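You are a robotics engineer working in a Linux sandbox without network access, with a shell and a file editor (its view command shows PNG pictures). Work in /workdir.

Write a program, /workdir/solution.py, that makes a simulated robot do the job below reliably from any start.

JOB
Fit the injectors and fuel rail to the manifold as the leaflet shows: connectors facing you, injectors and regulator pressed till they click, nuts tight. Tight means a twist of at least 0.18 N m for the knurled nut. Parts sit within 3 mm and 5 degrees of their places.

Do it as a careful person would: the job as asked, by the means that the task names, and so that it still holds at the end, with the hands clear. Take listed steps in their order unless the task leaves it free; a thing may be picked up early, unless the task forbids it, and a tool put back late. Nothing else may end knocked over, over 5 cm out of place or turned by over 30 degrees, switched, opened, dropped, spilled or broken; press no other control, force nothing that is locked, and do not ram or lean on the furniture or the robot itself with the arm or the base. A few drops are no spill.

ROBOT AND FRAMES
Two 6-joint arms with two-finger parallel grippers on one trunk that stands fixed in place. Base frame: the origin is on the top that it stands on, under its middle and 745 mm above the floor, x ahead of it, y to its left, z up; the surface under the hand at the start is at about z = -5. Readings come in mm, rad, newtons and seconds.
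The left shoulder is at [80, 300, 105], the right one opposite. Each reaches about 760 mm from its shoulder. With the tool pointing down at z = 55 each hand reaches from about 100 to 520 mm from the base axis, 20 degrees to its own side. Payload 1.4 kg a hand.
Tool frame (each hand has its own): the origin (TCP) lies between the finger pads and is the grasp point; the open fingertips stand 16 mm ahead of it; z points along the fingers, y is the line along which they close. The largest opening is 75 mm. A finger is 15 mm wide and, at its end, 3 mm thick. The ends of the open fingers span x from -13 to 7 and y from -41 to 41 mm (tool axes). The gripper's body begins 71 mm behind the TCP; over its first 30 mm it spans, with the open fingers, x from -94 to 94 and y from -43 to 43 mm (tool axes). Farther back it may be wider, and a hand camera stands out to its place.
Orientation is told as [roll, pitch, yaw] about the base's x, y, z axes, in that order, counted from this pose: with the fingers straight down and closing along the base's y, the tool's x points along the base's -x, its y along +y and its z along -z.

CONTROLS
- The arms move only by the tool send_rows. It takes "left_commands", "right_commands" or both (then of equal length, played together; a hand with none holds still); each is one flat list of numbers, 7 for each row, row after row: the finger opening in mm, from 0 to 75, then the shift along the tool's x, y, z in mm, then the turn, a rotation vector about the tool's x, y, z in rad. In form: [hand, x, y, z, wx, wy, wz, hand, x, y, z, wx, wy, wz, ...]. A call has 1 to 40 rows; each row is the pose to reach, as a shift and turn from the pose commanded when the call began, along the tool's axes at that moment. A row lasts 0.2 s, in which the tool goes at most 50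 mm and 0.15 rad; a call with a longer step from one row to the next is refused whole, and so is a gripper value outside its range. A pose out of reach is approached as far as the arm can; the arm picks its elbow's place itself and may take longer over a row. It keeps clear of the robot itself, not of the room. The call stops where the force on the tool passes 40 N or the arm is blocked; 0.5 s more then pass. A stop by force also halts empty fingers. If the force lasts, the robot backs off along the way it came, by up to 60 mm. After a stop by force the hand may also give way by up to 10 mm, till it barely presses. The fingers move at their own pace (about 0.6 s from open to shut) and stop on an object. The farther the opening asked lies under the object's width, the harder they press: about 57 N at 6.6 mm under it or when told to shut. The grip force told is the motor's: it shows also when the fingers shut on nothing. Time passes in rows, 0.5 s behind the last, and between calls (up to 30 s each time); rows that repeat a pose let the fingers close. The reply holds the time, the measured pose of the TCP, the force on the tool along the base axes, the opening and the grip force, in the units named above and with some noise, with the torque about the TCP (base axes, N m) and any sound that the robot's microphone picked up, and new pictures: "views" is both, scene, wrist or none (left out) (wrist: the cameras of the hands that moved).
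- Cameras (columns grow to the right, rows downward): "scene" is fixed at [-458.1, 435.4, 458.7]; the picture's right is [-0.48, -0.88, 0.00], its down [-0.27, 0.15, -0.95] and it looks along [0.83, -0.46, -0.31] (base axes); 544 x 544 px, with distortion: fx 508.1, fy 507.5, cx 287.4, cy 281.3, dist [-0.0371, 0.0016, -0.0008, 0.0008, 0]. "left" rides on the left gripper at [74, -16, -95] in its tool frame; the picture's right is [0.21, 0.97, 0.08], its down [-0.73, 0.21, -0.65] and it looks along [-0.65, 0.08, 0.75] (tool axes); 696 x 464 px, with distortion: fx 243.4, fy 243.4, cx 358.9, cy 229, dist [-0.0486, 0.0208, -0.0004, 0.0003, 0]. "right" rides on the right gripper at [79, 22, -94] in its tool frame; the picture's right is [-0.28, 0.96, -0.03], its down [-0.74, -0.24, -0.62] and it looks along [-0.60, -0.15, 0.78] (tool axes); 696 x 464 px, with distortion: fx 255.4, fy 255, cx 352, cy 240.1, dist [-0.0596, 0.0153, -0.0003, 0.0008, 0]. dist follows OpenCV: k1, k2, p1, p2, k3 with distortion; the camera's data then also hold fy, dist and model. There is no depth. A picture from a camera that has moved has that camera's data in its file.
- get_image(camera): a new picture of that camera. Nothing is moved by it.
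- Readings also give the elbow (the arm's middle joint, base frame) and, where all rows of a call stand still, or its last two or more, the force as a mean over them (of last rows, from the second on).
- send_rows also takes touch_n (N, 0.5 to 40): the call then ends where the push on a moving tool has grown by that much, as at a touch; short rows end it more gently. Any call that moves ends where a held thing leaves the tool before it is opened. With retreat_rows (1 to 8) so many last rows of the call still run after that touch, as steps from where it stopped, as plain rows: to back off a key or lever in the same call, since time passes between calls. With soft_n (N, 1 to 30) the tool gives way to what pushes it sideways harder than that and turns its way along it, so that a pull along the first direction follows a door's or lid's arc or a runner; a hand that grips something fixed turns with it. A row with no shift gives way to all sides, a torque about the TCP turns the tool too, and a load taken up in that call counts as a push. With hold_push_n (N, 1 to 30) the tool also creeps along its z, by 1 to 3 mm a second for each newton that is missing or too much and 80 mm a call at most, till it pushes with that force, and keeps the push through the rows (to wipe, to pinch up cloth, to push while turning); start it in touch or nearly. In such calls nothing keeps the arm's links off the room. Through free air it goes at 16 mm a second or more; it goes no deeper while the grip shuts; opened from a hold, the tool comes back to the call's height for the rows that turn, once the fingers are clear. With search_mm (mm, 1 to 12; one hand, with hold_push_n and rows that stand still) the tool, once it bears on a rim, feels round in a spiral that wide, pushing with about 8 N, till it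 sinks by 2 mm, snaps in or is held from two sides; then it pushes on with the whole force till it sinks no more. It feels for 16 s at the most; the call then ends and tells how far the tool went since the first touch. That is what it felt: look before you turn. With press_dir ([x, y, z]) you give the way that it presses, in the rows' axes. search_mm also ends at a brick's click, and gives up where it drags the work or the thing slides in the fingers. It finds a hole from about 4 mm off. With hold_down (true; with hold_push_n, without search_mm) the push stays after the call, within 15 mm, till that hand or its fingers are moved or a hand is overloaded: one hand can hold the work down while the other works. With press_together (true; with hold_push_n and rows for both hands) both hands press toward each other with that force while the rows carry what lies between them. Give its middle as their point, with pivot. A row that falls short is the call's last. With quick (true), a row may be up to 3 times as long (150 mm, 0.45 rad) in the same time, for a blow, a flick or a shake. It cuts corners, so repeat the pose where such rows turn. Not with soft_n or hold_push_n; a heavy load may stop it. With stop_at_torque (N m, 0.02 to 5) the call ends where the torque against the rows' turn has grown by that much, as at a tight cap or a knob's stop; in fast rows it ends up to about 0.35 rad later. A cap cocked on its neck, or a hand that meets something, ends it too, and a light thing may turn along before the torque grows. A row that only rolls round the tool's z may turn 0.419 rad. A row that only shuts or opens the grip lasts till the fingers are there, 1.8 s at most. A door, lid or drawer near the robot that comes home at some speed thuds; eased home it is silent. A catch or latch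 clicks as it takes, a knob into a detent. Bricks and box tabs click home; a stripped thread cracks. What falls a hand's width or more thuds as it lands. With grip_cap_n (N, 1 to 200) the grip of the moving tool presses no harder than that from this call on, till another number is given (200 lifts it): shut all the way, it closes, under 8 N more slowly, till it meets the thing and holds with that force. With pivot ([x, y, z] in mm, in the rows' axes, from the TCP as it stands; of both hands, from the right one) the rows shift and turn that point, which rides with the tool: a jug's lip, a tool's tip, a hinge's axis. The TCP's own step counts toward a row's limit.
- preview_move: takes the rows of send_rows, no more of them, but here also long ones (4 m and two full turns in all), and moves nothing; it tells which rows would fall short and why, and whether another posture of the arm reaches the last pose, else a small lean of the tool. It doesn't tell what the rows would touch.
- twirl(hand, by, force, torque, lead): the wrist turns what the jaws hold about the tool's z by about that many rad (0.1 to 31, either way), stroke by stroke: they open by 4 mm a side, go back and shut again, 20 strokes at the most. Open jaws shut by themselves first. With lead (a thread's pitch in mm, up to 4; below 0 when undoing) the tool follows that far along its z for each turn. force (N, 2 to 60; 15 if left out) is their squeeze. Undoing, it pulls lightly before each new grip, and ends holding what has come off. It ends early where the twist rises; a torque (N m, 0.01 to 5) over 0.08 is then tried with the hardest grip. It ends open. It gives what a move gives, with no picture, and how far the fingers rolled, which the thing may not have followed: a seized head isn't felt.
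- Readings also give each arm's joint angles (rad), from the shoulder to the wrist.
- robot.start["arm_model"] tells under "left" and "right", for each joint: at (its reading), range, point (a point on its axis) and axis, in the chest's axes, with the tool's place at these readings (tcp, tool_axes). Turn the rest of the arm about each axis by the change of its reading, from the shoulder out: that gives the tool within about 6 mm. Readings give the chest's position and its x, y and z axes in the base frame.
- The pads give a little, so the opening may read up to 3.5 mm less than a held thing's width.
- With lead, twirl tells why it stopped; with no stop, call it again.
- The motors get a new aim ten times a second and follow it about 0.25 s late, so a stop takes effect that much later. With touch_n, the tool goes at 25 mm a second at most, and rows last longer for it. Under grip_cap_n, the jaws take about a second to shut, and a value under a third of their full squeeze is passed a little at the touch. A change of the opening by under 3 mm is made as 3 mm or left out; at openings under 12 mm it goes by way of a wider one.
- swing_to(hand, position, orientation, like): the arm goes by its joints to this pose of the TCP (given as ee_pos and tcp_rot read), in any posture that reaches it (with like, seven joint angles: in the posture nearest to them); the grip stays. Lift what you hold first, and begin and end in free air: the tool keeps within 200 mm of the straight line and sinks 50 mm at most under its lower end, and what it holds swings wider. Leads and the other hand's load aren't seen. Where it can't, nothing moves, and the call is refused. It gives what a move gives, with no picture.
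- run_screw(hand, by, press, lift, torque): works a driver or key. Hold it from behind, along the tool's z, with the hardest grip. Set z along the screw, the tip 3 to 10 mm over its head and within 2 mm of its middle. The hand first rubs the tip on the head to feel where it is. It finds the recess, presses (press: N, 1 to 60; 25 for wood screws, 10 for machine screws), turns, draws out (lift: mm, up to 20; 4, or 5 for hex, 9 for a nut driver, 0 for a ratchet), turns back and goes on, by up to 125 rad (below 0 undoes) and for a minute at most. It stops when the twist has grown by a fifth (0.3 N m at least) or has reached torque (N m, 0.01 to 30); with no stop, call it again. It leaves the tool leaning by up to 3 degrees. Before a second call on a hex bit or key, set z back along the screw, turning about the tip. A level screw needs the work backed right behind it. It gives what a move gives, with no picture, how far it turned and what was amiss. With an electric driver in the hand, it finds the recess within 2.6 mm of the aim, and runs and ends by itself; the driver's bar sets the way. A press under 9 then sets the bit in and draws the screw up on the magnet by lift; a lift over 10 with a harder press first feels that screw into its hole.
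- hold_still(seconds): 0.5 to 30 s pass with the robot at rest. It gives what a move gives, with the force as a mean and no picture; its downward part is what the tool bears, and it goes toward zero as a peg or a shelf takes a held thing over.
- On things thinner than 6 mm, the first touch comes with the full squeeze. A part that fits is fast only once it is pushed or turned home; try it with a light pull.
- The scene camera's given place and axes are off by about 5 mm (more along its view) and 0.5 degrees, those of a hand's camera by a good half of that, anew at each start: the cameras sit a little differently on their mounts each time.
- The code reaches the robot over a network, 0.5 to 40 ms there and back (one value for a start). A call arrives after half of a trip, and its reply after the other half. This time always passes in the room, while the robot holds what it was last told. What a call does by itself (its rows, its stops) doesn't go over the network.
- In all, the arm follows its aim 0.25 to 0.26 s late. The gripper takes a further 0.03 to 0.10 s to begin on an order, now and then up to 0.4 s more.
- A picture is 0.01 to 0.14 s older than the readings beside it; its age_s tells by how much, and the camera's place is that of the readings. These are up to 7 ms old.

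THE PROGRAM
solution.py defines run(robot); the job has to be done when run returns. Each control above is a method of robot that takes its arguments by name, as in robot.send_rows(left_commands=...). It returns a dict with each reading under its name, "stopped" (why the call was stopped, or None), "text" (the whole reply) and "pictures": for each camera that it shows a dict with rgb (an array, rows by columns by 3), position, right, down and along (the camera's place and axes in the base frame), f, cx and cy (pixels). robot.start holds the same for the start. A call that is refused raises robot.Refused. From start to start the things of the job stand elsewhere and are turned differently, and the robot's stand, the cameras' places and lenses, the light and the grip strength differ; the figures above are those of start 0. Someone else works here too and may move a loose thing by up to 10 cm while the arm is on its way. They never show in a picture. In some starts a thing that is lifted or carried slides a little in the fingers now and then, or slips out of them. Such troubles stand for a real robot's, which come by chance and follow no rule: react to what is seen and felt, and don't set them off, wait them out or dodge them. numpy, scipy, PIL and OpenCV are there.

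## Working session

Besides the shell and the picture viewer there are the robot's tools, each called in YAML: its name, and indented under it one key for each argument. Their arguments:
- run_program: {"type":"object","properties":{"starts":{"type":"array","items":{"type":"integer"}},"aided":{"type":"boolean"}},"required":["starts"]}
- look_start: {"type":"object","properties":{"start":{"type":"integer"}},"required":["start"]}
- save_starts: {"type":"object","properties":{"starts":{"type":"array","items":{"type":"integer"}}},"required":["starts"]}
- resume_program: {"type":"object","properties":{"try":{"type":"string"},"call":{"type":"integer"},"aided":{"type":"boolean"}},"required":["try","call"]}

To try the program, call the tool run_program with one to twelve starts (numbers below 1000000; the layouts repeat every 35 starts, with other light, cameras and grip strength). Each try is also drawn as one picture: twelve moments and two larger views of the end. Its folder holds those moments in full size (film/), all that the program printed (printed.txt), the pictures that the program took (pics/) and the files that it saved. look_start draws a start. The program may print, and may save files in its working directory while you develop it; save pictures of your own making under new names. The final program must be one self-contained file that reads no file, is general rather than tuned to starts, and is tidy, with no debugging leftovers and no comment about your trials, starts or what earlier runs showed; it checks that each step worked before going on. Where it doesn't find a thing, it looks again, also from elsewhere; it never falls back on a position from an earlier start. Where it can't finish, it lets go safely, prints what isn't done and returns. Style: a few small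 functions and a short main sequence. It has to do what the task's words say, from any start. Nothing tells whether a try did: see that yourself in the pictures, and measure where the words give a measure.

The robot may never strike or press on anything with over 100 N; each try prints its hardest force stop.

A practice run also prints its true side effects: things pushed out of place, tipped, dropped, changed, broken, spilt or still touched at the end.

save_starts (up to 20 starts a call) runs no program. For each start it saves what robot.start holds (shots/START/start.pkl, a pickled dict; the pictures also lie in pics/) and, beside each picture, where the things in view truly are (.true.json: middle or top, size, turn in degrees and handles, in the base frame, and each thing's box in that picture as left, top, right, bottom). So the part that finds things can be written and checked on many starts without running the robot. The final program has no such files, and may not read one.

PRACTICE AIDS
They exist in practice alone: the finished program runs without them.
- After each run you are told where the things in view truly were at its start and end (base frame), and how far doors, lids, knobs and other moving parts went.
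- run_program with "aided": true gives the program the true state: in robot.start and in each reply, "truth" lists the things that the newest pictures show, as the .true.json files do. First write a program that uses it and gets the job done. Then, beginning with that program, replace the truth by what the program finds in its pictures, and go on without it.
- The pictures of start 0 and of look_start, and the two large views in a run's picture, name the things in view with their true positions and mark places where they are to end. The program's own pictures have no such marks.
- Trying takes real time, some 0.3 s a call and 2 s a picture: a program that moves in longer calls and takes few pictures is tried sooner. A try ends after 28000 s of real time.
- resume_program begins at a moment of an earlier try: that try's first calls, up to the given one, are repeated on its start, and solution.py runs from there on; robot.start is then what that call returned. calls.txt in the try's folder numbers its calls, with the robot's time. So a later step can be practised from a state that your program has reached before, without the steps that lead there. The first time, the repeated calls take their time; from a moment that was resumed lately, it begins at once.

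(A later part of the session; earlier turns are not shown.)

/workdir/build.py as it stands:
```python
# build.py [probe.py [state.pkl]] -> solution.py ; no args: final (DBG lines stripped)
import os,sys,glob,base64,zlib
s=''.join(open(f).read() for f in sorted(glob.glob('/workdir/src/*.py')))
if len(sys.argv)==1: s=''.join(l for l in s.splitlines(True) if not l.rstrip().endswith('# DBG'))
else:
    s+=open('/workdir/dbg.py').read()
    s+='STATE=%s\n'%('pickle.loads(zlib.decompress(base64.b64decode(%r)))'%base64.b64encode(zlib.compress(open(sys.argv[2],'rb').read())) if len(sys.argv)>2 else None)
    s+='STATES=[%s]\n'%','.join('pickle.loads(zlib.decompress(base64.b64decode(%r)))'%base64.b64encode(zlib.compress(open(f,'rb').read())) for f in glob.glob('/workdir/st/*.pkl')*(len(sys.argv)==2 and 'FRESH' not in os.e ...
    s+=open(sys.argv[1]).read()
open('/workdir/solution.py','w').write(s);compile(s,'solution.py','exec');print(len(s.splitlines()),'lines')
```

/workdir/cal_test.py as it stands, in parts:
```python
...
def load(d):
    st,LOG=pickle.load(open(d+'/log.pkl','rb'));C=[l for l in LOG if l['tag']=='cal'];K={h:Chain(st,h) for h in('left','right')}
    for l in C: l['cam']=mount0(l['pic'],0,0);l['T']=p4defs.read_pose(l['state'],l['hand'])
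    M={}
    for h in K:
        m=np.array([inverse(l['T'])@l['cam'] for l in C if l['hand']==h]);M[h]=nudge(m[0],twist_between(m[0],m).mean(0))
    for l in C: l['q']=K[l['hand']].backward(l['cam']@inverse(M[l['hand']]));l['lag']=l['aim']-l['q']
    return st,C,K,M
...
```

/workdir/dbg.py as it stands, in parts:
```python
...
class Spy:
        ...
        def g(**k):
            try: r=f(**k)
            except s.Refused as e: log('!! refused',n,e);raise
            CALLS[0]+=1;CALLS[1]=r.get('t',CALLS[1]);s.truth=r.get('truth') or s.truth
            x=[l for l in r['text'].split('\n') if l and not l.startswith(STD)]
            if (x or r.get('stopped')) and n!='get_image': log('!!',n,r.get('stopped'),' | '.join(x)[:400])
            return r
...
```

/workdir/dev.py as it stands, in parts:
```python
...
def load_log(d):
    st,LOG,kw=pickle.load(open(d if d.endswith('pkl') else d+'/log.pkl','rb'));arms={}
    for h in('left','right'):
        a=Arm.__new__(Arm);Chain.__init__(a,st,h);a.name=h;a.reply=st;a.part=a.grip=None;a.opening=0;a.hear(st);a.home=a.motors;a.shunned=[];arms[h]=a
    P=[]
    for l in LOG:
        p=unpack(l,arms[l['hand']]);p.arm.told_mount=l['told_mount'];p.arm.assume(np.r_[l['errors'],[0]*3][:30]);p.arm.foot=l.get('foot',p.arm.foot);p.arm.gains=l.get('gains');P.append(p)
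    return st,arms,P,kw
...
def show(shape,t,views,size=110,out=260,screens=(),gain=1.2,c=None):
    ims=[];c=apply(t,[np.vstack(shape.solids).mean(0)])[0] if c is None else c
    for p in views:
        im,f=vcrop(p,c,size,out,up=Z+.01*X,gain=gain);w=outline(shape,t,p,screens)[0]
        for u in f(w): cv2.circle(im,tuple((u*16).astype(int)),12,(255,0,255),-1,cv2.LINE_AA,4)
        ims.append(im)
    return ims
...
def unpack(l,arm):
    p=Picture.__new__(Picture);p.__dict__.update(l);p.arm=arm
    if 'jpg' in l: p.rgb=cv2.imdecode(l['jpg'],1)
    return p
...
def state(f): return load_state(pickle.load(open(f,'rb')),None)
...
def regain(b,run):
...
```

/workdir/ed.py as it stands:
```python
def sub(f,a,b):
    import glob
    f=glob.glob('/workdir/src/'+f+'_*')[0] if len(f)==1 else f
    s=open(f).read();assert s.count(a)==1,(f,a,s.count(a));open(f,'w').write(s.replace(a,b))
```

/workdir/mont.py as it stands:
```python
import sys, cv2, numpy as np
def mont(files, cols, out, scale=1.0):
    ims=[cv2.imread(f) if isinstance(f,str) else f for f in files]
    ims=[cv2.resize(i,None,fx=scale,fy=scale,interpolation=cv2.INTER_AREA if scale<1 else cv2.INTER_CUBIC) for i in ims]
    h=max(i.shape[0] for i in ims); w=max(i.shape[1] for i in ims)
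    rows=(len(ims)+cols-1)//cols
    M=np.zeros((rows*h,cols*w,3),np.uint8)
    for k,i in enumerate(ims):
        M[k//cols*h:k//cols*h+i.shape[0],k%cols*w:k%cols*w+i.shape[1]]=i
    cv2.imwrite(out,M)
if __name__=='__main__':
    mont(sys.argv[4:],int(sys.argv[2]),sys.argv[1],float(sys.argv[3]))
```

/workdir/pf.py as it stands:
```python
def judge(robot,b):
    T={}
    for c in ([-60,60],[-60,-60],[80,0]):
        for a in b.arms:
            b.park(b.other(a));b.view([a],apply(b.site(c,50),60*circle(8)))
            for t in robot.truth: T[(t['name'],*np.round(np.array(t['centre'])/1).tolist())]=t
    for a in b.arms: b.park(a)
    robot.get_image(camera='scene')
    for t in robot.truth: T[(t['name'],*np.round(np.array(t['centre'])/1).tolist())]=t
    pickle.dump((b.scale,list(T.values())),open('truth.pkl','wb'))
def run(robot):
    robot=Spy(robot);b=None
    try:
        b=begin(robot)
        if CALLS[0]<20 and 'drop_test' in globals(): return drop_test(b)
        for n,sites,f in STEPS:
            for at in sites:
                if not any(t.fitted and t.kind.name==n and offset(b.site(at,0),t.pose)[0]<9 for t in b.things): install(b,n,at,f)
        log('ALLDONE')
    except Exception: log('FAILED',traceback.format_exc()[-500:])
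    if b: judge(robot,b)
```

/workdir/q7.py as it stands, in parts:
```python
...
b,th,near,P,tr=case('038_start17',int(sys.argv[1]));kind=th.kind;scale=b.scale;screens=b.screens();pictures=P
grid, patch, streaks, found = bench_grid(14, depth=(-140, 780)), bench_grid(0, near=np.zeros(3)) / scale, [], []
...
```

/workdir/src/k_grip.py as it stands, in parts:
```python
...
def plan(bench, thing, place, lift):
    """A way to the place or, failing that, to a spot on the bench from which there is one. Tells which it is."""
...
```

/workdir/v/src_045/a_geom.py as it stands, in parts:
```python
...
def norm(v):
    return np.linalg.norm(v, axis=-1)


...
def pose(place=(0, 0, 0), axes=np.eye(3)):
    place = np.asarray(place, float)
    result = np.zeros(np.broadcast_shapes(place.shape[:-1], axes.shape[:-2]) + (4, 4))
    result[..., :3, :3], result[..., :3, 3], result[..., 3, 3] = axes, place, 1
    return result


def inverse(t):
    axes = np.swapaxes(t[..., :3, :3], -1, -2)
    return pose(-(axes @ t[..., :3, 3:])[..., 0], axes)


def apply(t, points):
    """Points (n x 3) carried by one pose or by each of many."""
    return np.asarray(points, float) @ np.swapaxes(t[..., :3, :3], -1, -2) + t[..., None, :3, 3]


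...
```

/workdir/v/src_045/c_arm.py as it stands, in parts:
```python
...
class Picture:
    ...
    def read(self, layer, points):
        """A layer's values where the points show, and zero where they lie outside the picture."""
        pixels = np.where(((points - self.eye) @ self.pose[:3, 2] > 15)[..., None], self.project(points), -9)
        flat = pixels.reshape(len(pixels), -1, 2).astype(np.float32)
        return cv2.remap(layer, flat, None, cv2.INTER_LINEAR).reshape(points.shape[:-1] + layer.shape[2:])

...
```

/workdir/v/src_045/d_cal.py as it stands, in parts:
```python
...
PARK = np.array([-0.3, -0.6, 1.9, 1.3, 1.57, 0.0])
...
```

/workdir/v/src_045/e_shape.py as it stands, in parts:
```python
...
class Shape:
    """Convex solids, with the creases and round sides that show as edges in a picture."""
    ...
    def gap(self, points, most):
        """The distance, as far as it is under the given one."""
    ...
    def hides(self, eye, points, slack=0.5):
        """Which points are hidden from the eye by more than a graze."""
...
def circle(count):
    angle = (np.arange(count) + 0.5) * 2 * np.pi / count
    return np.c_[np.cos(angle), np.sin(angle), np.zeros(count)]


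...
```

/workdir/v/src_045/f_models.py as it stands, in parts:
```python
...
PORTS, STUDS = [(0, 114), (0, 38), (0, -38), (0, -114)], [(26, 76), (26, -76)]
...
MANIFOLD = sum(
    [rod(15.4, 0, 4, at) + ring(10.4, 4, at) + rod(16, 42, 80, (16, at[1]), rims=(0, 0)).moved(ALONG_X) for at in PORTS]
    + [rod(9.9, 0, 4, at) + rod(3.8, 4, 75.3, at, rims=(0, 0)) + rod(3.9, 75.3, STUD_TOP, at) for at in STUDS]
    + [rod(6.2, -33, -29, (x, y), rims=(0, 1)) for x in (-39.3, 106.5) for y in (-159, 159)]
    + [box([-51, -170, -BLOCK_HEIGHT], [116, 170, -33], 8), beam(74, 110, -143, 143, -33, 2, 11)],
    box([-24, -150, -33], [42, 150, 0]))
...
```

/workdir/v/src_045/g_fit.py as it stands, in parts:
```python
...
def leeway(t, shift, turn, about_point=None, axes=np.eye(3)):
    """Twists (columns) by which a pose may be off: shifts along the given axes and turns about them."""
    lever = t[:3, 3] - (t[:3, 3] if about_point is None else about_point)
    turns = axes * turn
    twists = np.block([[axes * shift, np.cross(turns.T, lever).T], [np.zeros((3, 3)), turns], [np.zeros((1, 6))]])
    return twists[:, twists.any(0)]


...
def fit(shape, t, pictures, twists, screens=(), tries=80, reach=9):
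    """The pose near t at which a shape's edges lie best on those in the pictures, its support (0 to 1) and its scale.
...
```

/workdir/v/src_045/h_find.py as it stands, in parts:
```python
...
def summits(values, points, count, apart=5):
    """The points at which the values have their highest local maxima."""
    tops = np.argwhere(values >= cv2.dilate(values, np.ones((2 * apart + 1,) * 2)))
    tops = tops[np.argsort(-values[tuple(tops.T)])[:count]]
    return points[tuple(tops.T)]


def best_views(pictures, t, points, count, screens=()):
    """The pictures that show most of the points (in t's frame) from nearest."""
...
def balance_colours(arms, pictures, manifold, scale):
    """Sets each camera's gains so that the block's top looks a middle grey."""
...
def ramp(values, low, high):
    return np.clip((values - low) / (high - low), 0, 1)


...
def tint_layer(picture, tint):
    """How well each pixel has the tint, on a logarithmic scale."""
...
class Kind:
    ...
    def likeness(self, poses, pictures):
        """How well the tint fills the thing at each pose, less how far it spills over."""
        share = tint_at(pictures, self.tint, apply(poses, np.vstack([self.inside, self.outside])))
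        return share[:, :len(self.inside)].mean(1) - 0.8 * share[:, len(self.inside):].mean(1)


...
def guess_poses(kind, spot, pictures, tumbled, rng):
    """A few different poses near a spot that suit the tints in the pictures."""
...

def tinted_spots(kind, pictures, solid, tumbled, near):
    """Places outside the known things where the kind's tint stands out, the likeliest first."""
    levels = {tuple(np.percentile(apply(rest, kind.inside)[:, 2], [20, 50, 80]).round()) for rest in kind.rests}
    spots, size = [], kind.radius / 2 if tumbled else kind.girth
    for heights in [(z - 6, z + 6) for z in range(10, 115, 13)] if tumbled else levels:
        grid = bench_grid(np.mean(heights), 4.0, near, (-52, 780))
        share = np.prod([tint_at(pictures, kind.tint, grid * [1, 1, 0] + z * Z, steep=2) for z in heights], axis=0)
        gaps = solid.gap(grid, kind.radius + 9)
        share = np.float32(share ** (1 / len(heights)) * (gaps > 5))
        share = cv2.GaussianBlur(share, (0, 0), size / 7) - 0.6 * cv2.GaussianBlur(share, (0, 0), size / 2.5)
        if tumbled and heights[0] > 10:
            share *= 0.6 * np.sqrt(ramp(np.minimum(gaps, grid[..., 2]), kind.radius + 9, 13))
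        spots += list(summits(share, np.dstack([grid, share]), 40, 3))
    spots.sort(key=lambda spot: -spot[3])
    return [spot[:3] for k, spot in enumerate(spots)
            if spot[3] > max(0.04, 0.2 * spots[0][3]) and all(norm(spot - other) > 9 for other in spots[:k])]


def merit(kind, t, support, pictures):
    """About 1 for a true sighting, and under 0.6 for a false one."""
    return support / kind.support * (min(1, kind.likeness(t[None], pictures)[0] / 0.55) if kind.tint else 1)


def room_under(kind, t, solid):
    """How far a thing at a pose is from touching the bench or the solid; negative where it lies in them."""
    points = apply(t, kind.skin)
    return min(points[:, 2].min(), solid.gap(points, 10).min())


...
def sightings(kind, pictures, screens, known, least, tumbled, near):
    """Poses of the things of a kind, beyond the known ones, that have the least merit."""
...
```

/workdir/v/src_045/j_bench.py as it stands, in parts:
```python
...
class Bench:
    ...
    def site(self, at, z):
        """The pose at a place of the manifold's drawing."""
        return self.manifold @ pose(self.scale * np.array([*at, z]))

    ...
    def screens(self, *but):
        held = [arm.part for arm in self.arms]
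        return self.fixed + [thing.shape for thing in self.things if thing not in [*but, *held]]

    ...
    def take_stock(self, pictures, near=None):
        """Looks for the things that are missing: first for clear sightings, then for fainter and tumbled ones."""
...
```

View /workdir/v/a.png

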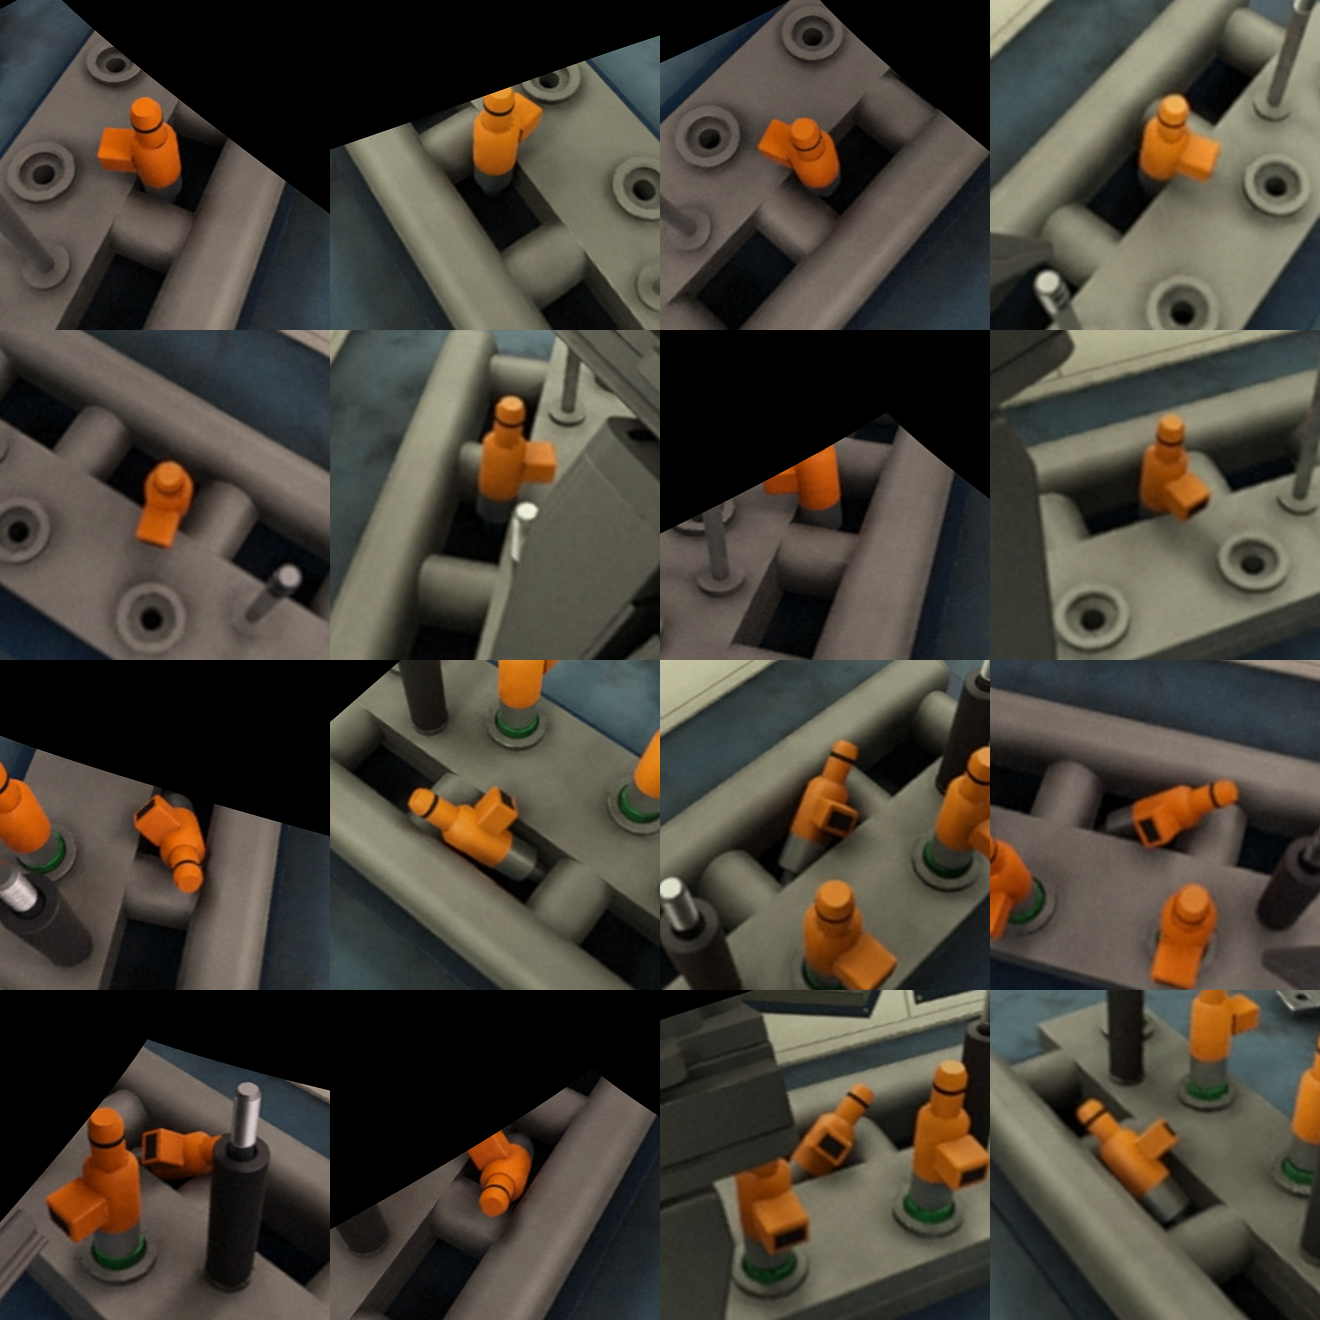

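```bash
cd /workdir && ls -d runs/*_start7 runs/*_start42; N=40 ./lg 045_start77 'joint injector'; cat > r2.py <<'EOF'
from dev import *
import dev
run='045_start77'
def case(c,s):
    b=state(f'runs/{run}/s/{s:04d}_state.pkl');regain(b,run)
    near,L=pickle.load(open(f'runs/{run}/s/{c:04d}_search.pkl','rb'))
    return b,[unpack(l,[a for a in b.arms if a.name==l['hand']][0]) for l in L]
if __name__=='__main__':
  for c,s in ((194,194),(849,725)):
    b,P=case(c,s);k=b.kinds['injector'];sc=b.screens();solid=sum(sc,Shape())
    S=tinted_spots(k,P,solid,True,None);print(len(S),[s.round() for s in S[:14]])
    spot=min(S,key=lambda s:norm(s-[436,0,50]));print('near',spot)
    rng=np.random.default_rng(0)
    twins=sum((t.shape for t in b.things if t.kind is k),Shape())
    views=[p for p in P if not twins.hides(p.eye,3*spot[None]-2*p.eye)[0]];views=best_views(views,pose(spot),12*circle(4),7,sc)
    for t in guess_poses(k,spot,views,True,rng):
        l=k.likeness(t[None],views)[0]
        t,support,_=fit(k.shape,t,views,k.leeway(t,2.5,True),sc,24,6)
        print('%.2f %.2f merit %.2f room %.1f'%(l,support,merit(k,t,support,views),room_under(k,t,solid)),apply(t,[k.middle])[0],t[:3,2])
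EOF
python3 r2.py
```

```text
runs/008_start7
runs/011_start7
runs/033_start7
runs/042_start42
72 92 joint injector stand [346. 338. 14.] 1.06 1.17
72 92 joint injector [426. 289. 9.] 1.18 1.19
72 92 joint injector [177. 364. 9.] 1.24 1.22
72 92 joint injector [286. 434. 10.] 1.23 1.18
63 [array([  12., -524.,   10.]), array([  40., -640.,   10.]), array([748., 344.,  10.]), array([688., 636.,  10.]), array([712., 516.,  10.]), array([ -52., -368.,   10.]), array([ -16., -424.,   10.]), array([ -52., -244.,   10.]), array([776., 204.,  10.]), array([776., 456.,  10.]), array([368., 372.,  36.]), array([ -52., -152.,   10.]), array([328., 304.,  36.]), array([  16., -508.,   23.])]
near [432.  -4.  49.]
0.85 0.22 merit 0.52 room 0.9 [432.01  -5.18  52.03] [ 0.01  0.09 -1.  ]
0.80 0.15 merit 0.36 room -0.6 [432.91  -6.07  51.52] [ 0.19 -0.05 -0.98]
0.78 0.30 merit 0.71 room -1.8 [431.68  -3.05  58.45] [-0.05 -0.07  1.  ]
0.77 0.07 merit 0.18 room -11.7 [432.83  -6.36  48.29] [-0.69 -0.57 -0.45]
0.81 0.17 merit 0.39 room -0.5 [436.36  -6.06  53.91] [ 0.16 -0.04 -0.99]
0.83 0.45 merit 1.06 room -1.3 [431.55  -5.91  58.74] [-0.06 -0.08  1.  ]
0.76 0.11 merit 0.27 room -10.7 [435.17  -4.2   52.23] [-0.09  0.18  0.98]
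0.78 0.09 merit 0.21 room -6.4 [425.07  -9.75  53.06] [-0.16 -0.71  0.69]
0.79 0.10 merit 0.24 room -7.9 [434.95  -3.59  50.65] [-0.45 -0.21 -0.87]
0.75 0.10 merit 0.25 room -6.6 [438.84  -6.52  53.6 ] [-0.04 -0.89 -0.46]
0.79 0.11 merit 0.27 room -7.4 [434.71  -3.41  50.13] [ 0.32 -0.38 -0.87]
0.77 0.09 merit 0.21 room 4.2 [431.06  -5.74  60.36] [ 0.82 -0.33 -0.47]
60 [array([ -52., -184.,   10.]), array([744., 352.,  10.]), array([ -52., -228.,   10.]), array([  -8., -436.,   10.]), array([688., 636.,  10.]), array([  32., -640.,   10.]), array([  24., -596.,   10.]), array([  20., -580.,   10.]), array([712., 524.,  10.]), array([776., 448.,  10.]), array([  12., -420.,   75.]), array([   8., -420.,   62.]), array([ -52., -184.,   23.]), array([   4., -424.,   49.])]
near [444.  -8.  49.]
0.79 0.11 merit 0.26 room -10.2 [446.02  -8.88  42.1 ] [-0.06 -0.19 -0.98]
0.80 0.13 merit 0.32 room -7.9 [449.47  -7.35  46.56] [ 0.39 -0.86  0.33]
0.76 0.15 merit 0.36 room -15.5 [444.36  -5.18  39.91] [-0.74  0.05  0.67]
0.76 0.20 merit 0.47 room -7.5 [451.09  -8.48  38.34] [ 0.31 -0.5   0.81]
0.77 0.11 merit 0.26 room -13.6 [446.21  -2.29  45.43] [-0.22  0.47  0.86]
0.73 0.09 merit 0.23 room -9.4 [447.52   0.79  37.9 ] [-0.07  0.76 -0.64]
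0.76 0.14 merit 0.32 room -4.8 [449.24  -7.49  47.79] [ 0.26 -0.93  0.25]
0.78 0.13 merit 0.31 room -13.9 [447.71  -4.58  43.7 ] [-0.33  0.69  0.65]
0.80 0.39 merit 0.92 room -12.1 [446.01  -6.18  38.68] [ 0.41 -0.7   0.58]
0.76 0.12 merit 0.29 room -16.1 [450.64  -8.45  46.85] [-0.64  0.63  0.45]
0.79 0.13 merit 0.31 room -13.8 [447.02  -4.91  41.93] [-0.52  0.64  0.56]
0.75 0.13 merit 0.31 room -12.5 [445.95  -2.6   41.57] [ 0.71 -0.51  0.49]
```

```bash
cd /workdir && cat > r3.py <<'EOF'
from r2 import *
import inspect as I
src=open('src/h_find.py').read();a=src.index('def tinted_spots');s=src[a:src.index('def merit')].replace('return [spot[:3] for','return [spot for');G=dict(dev.__dict__);exec(s,G)
def rep(b,P,tag):
    k=b.kinds['injector'];solid=sum(b.screens(),Shape())
    t0=time.time();S=G['tinted_spots'](k,P,solid,True,None);print(tag,len(S),'%.0fs'%(time.time()-t0),' '.join('%d,%d,%d:%.2f'%tuple(s) for s in S[:42]))
for c,s_ in ((194,194),(849,725)):
    b,P=case(c,s_);rep(b,P,c)
b,_=case(194,194);st,arms,P,kw=load_log(f'runs/{run}');balance_colours(arms.values(),P,b.manifold,b.scale);rep(b,P,'survey')
EOF
python3 r3.py
```

```text
194 63 6s 12,-524,10:0.60 40,-640,10:0.56 748,344,10:0.56 688,636,10:0.52 712,516,10:0.51 -52,-368,10:0.51 -16,-424,10:0.49 -52,-244,10:0.47 776,204,10:0.46 776,456,10:0.42 368,372,36:0.34 -52,-152,10:0.33 328,304,36:0.33 16,-508,23:0.32 348,336,36:0.32 8,-260,114:0.30 744,348,23:0.29 44,-640,23:0.29 4,-272,101:0.28 4,-400,36:0.28 -52,-148,23:0.28 4,-424,23:0.28 356,-332,62:0.27 -48,-360,23:0.27 20,-380,75:0.27 680,636,23:0.26 708,512,23:0.26 8,-384,49:0.26 -4,-288,88:0.25 432,-4,49:0.25 428,-8,62:0.24 -4,-296,75:0.24 -52,-248,23:0.24 -52,-144,36:0.24 16,-420,49:0.23 8,-364,62:0.22 24,-500,36:0.22 364,360,49:0.22 344,328,49:0.22 736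,356,36:0.21 756,456,23:0.21 52,-640,36:0.20
849 60 6s -52,-184,10:0.58 744,352,10:0.56 -52,-228,10:0.55 -8,-436,10:0.52 688,636,10:0.52 32,-640,10:0.52 24,-596,10:0.52 20,-580,10:0.52 712,524,10:0.51 776,448,10:0.42 12,-420,75:0.38 8,-420,62:0.35 -52,-184,23:0.33 4,-424,49:0.33 368,368,36:0.33 4,-388,62:0.32 324,300,36:0.32 20,-428,88:0.32 348,336,36:0.32 0,-428,36:0.32 776,180,10:0.31 -48,-64,62:0.31 -44,-64,75:0.31 -32,-68,88:0.30 736,352,23:0.29 -12,-416,23:0.29 -4,-188,88:0.27 28,-592,23:0.27 688,600,23:0.27 704,536,23:0.26 444,-8,49:0.26 -48,-68,49:0.25 -8,-196,75:0.24 -24,-84,101:0.24 -52,-156,36:0.24 28,-440,101:0.24 -52,-220,36:0.24 360,-340,62:0.23 0,-176,101:0.22 748,268,10:0.22 728,360,36:0.21 -12,-208,62:0.21
survey 83 5s -52,-192,10:0.57 744,344,10:0.55 684,636,10:0.51 704,528,10:0.51 696,568,10:0.51 692,588,10:0.51 36,-640,10:0.48 -16,-380,10:0.48 -4,-452,10:0.44 764,452,10:0.40 368,376,36:0.38 324,300,36:0.36 12,-232,75:0.34 36,-368,75:0.32 48,-364,114:0.32 -52,-188,23:0.31 20,-228,88:0.30 -40,52,88:0.30 -48,64,75:0.30 360,364,49:0.30 48,-364,101:0.29 -52,-128,23:0.29 -12,-64,88:0.29 0,-224,62:0.29 -40,-68,49:0.29 40,-368,88:0.29 732,344,23:0.28 -36,-68,62:0.28 -4,-48,114:0.28 352,-336,62:0.28 8,-420,75:0.27 -16,-76,75:0.27 -20,44,101:0.27 -48,-68,36:0.27 4,-388,23:0.27 -8,-48,101:0.27 752,232,10:0.26 692,528,23:0.26 684,568,23:0.26 328,308,49:0.26 -4,44,114:0.26 672,628,23:0.26
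```

```bash
cd /workdir && cat > e.py <<'EOF'
from ed import sub
sub('h','''        spots += list(summits(share, np.dstack([grid, share]), 40, 3))''','''        if tumbled and near is None:
            share *= 0.35 + 0.65 * ramp(abs(grid[..., 0] - 360), 310, 280)
        spots += list(summits(share, np.dstack([grid, share]), 40, 3))''')
sub('h','''    """Places outside the known things where the kind's tint stands out, the likeliest first."""''','''    """Places outside the known things where the kind's tint stands out, the likeliest first and those at the bench's edges last."""''')
sub('h','''tried == (12 if tumbled else 20)''','''tried == (12 if tumbled and near is not None else 20)''')
sub('h','''            if -5 < room_under(kind, t, solid) < 5 and len(best_views(pictures, t, [kind.middle], 2, screens)) == 2:
                fits.append((merit(kind, t, support, pictures), t, support))''','''            worth = merit(kind, t, support, pictures)
            sunk = 14 if worth > 0.85 and kind.name == "injector" and room_under(kind, t, sum(screens[1:], Shape())) > -5 else 5
            if -sunk < room_under(kind, t, solid) < 5 and len(best_views(pictures, t, [kind.middle], 2, screens)) == 2:
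                fits.append((worth, t, support))''')
EOF
PYTHONPATH=. python3 e.py; cat > r4.py <<'EOF'
from r2 import *
def rep(b,P,tag):
    t0=time.time();n=len(b.things);b.take_stock(P);print(tag,'%.0fs'%(time.time()-t0),[(t.kind.name,t.middle,t.pose[:3,2]) for t in b.things[n:]])
    ims=[]
    for t in b.things[n:]:
        l=apply(inverse(b.manifold)@t.pose,t.kind.skin)/b.scale;g=MANIFOLD.gap(l,10);print('deepest',l[g.argmin()],g.min(),'tip',(inverse(b.manifold)@t.pose)[:3,3]/b.scale)
        ims=show(t.kind.shape,t.pose,best_views(P,t.pose,t.kind.inside,5,b.screens(t)),130,310,b.screens(t))
        for a in b.arms: a.aim=a.motors=PARK.copy()
        try: plan(b,t,b.site(PORTS[3],-8.8),35)
        except Mishap as e: print(e)
    return np.hstack(ims) if ims else np.zeros((310,1550,3),np.uint8)
R=[]
for c,s_ in ((194,194),(849,725)):
    b,P=case(c,s_);R.append(rep(b,P,c))
b,_=case(194,194);st,arms,P,kw=load_log(f'runs/{run}');balance_colours(arms.values(),P,b.manifold,b.scale);R.append(rep(b,P,'survey'))
cv2.imwrite('v/a.png',np.vstack(R))
EOF
python3 r4.py | cut -c1-220
```

```text
194 0      joint injector [432.  -6.  59.] 1.12 1.16
194 0 stock rail[249. -79.  20.] seal[254. 269.   5.] seal[ 503. -355.    5.] seal[255. 109.   5.] seal[ 237. -384.    4.] injector stand[346. 338.  14.] regulator stand[ 357. -336.   29.] injector[426. 289.   9.] inject
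194 43s [('injector', array([431.55,  -5.92,  58.72]), array([-0.06, -0.08,  1.  ]))]
deepest [ 50.34 -15.15 -34.44] -1.4404835443002568 tip [ 53.82 -11.88 -33.98]
194 0 plan injector [431.55  -5.92  58.72] direct 0.10 right hold 0 pitch -15 [ 407.03 -105.39   31.74]
725 0      joint injector [444.  -4.  43.] 1.02 1.11
725 0 stock rail[249. -79.  20.] seal[377.  35.  44.] seal[393. -34.  44.] seal[363. 106.  44.] seal[ 407. -105.   44.] injector stand[346. 338.  14.] regulator stand[ 357. -336.   29.] injector[360. 105.  83.] injector[
849 35s [('injector', array([443.85,  -4.25,  42.69]), array([ 0.41, -0.7 ,  0.58]))]
deepest [ 49.11  21.45 -34.5 ] -1.4999913169297727 tip [ 48.5   24.18 -30.59]
725 0 plan injector [443.85  -4.25  42.69] direct 1.50 right hold 0 pitch -22 [ 407.03 -105.39   31.74]
194 0      joint injector [431.  -6.  60.] 1.27 1.24
194 0 stock rail[249. -79.  20.] seal[254. 269.   5.] seal[ 503. -355.    5.] seal[255. 109.   5.] seal[ 237. -384.    4.] injector stand[346. 338.  14.] regulator stand[ 357. -336.   29.] injector[426. 289.   9.] inject
survey 42s [('injector', array([431.09,  -6.15,  59.68]), array([-0.07, -0.08,  0.99]))]
deepest [ 52.54 -22.62 -13.9 ] -0.42531738661513074 tip [ 53.77 -12.04 -32.91]
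194 0 plan injector [431.09  -6.15  59.68] direct 0.12 right hold 0 pitch -15 [ 407.03 -105.39   31.74]
```

View /workdir/v/a.png

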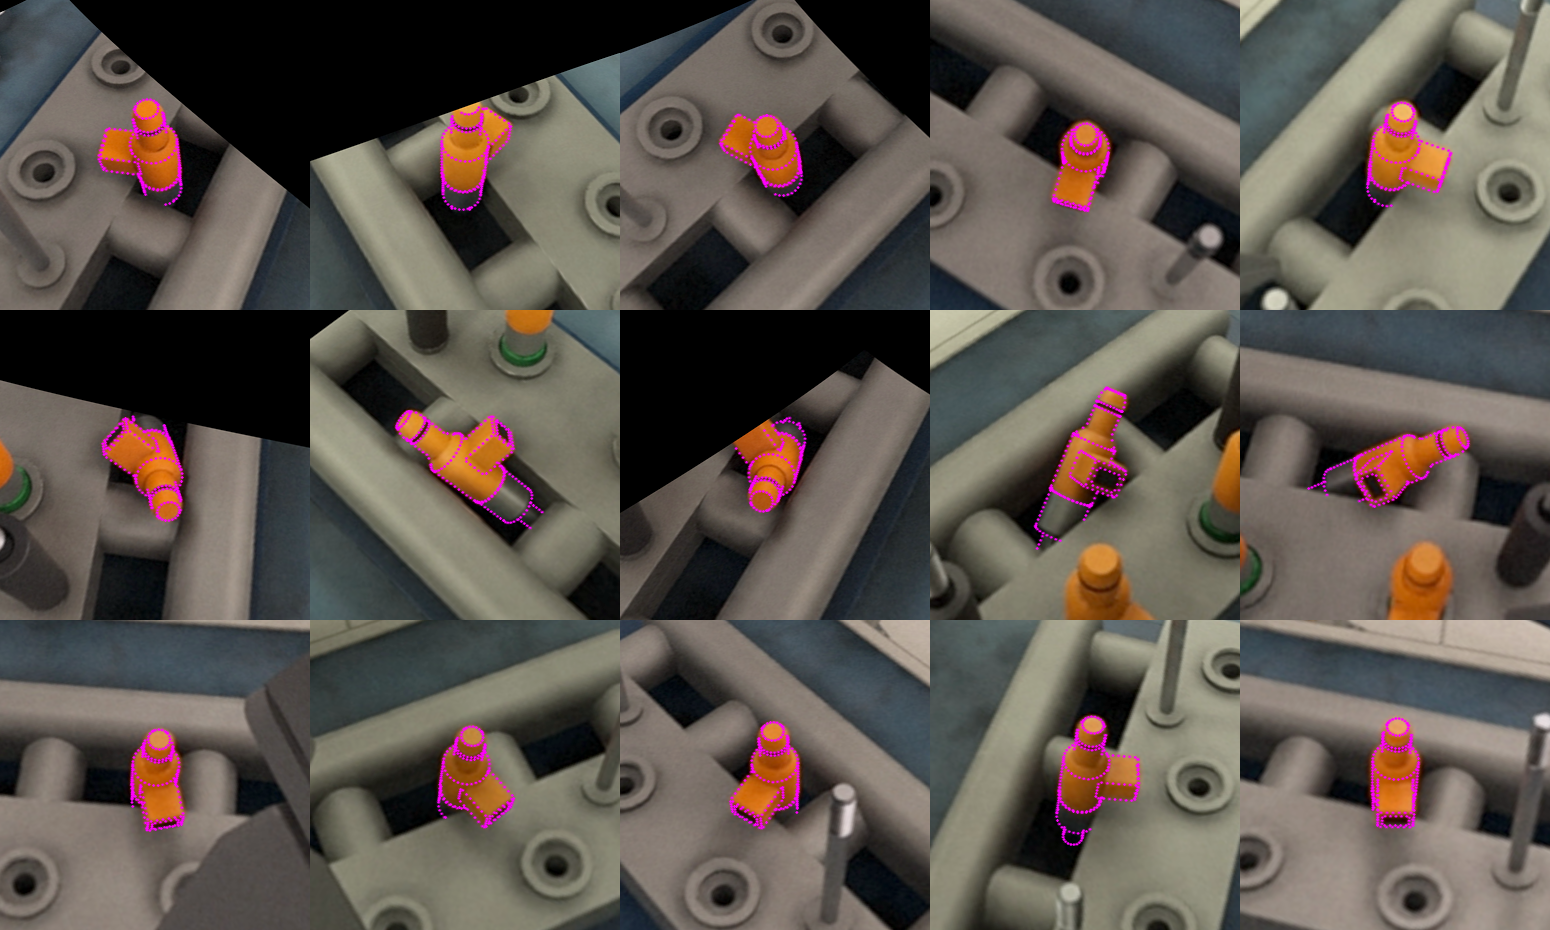

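```bash
cd /workdir && cp src/h_find.py v/h_lenient.py && cat > e.py <<'EOF'
from ed import sub
sub('h','''            worth = merit(kind, t, support, pictures)
            sunk = 14 if worth > 0.85 and kind.name == "injector" and room_under(kind, t, sum(screens[1:], Shape())) > -5 else 5
            if -sunk < room_under(kind, t, solid) < 5 and len(best_views(pictures, t, [kind.middle], 2, screens)) == 2:
                fits.append((worth, t, support))''','''            if -5 < room_under(kind, t, solid) < 5 and len(best_views(pictures, t, [kind.middle], 2, screens)) == 2:
                fits.append((merit(kind, t, support, pictures), t, support))''')
EOF
PYTHONPATH=. python3 e.py; sed -i 's/((194,194),(849,725))/((849,725),(973,725),(1097,725))/' r4.py; python3 r4.py | grep -v stock | cut -c1-220
```

```text
725 0      joint injector [444.  -4.  43.] 1.01 1.12
849 58s [('injector', array([443.75,  -4.28,  42.64]), array([ 0.41, -0.71,  0.58]))]
deepest [ 48.97  21.5  -34.48] -1.4829363918160254 tip [ 48.38  24.22 -30.57]
725 0 plan injector [443.75  -4.28  42.64] direct 1.52 right hold 0 pitch -22 [ 407.03 -105.39   31.74]
725 0      joint injector [444.  -4.  43.] 1.06 1.12
973 45s [('injector', array([444.1 ,  -4.29,  43.17]), array([ 0.4 , -0.7 ,  0.58]))]
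deepest [ 49.54  21.25 -34.15] -1.1510351904962377 tip [ 48.94  23.99 -30.26]
725 0 plan injector [444.1   -4.29  43.17] direct 1.52 right hold 0 pitch -22 [ 407.03 -105.39   31.74]
725 0      joint injector [444.  -4.  43.] 0.99 1.09
1097 64s [('injector', array([443.87,  -4.08,  42.76]), array([ 0.41, -0.7 ,  0.58]))]
deepest [ 48.84  21.57 -34.39] -1.3855749714604002 tip [ 48.38  24.33 -30.48]
725 0 plan injector [443.87  -4.08  42.76] direct 1.50 right hold 0 pitch -22 [ 407.03 -105.39   31.74]
194 0      joint injector [431.  -6.  60.] 1.27 1.24
survey 45s [('injector', array([431.09,  -6.15,  59.68]), array([-0.07, -0.08,  0.99]))]
deepest [ 52.54 -22.62 -13.9 ] -0.42531738661513074 tip [ 53.77 -12.04 -32.91]
194 0 plan injector [431.09  -6.15  59.68] direct 0.12 right hold 0 pitch -15 [ 407.03 -105.39   31.74]
```

```bash
cd /workdir && cat > r5.py <<'EOF'
from dev import *
import dev;dev.OUT=open('/dev/null','w')
for run in sys.argv[1:]:
    S=sorted(glob.glob(f'runs/{run}/s/*_state.pkl'))[0];b=state(S);st,arms,P,kw=load_log(f'runs/{run}');balance_colours(arms.values(),P,b.manifold,b.scale)
    out=[]
    for n in('seal','injector','regulator','nut','spacer'):
        k=b.kinds[n];th=[t for t in b.things if t.kind is k][-1]
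        f=sightings(k,P,b.screens(th),[t.pose for t in b.things if t.kind is k and t is not th],0.8,True,None)
        k.count+=1;g=sightings(k,P,b.screens(),[t.pose for t in b.things if t.kind is k],0.6,True,None);k.count-=1
        out.append(f"{n} {'%.0f'%norm(apply(f[0],[k.middle])[0]-th.middle) if f else 'MISS'}"+(f" FALSE {g[0][:3,3].round()}" if g else ''));tint_layer.cache_clear()
    print(run,' | '.join(out),flush=True)
EOF
(timeout 570 python3 r5.py 045_start73 045_start75 045_start79 > v/r5a.txt 2>&1 &) ; timeout 570 python3 r5.py 045_start81 045_start86 045_start90; cat v/r5a.txt
```

```text
045_start81 seal 0 | injector 0 | regulator 0 | nut MISS | spacer 4 FALSE [394. 205.  32.]
045_start86 seal 0 | injector 0 | regulator 1 | nut 1 | spacer 3
045_start73 seal 1 | injector 0 | regulator 1 | nut 1 | spacer 3
045_start75 seal 0 | injector 0 | regulator 1 | nut 0 | spacer 0
```

```bash
cd /workdir && pkill -f r5.py; FRESH=1 python3 build.py pf.py; cp -r src v/src_046
```

```text
2063 lines
```

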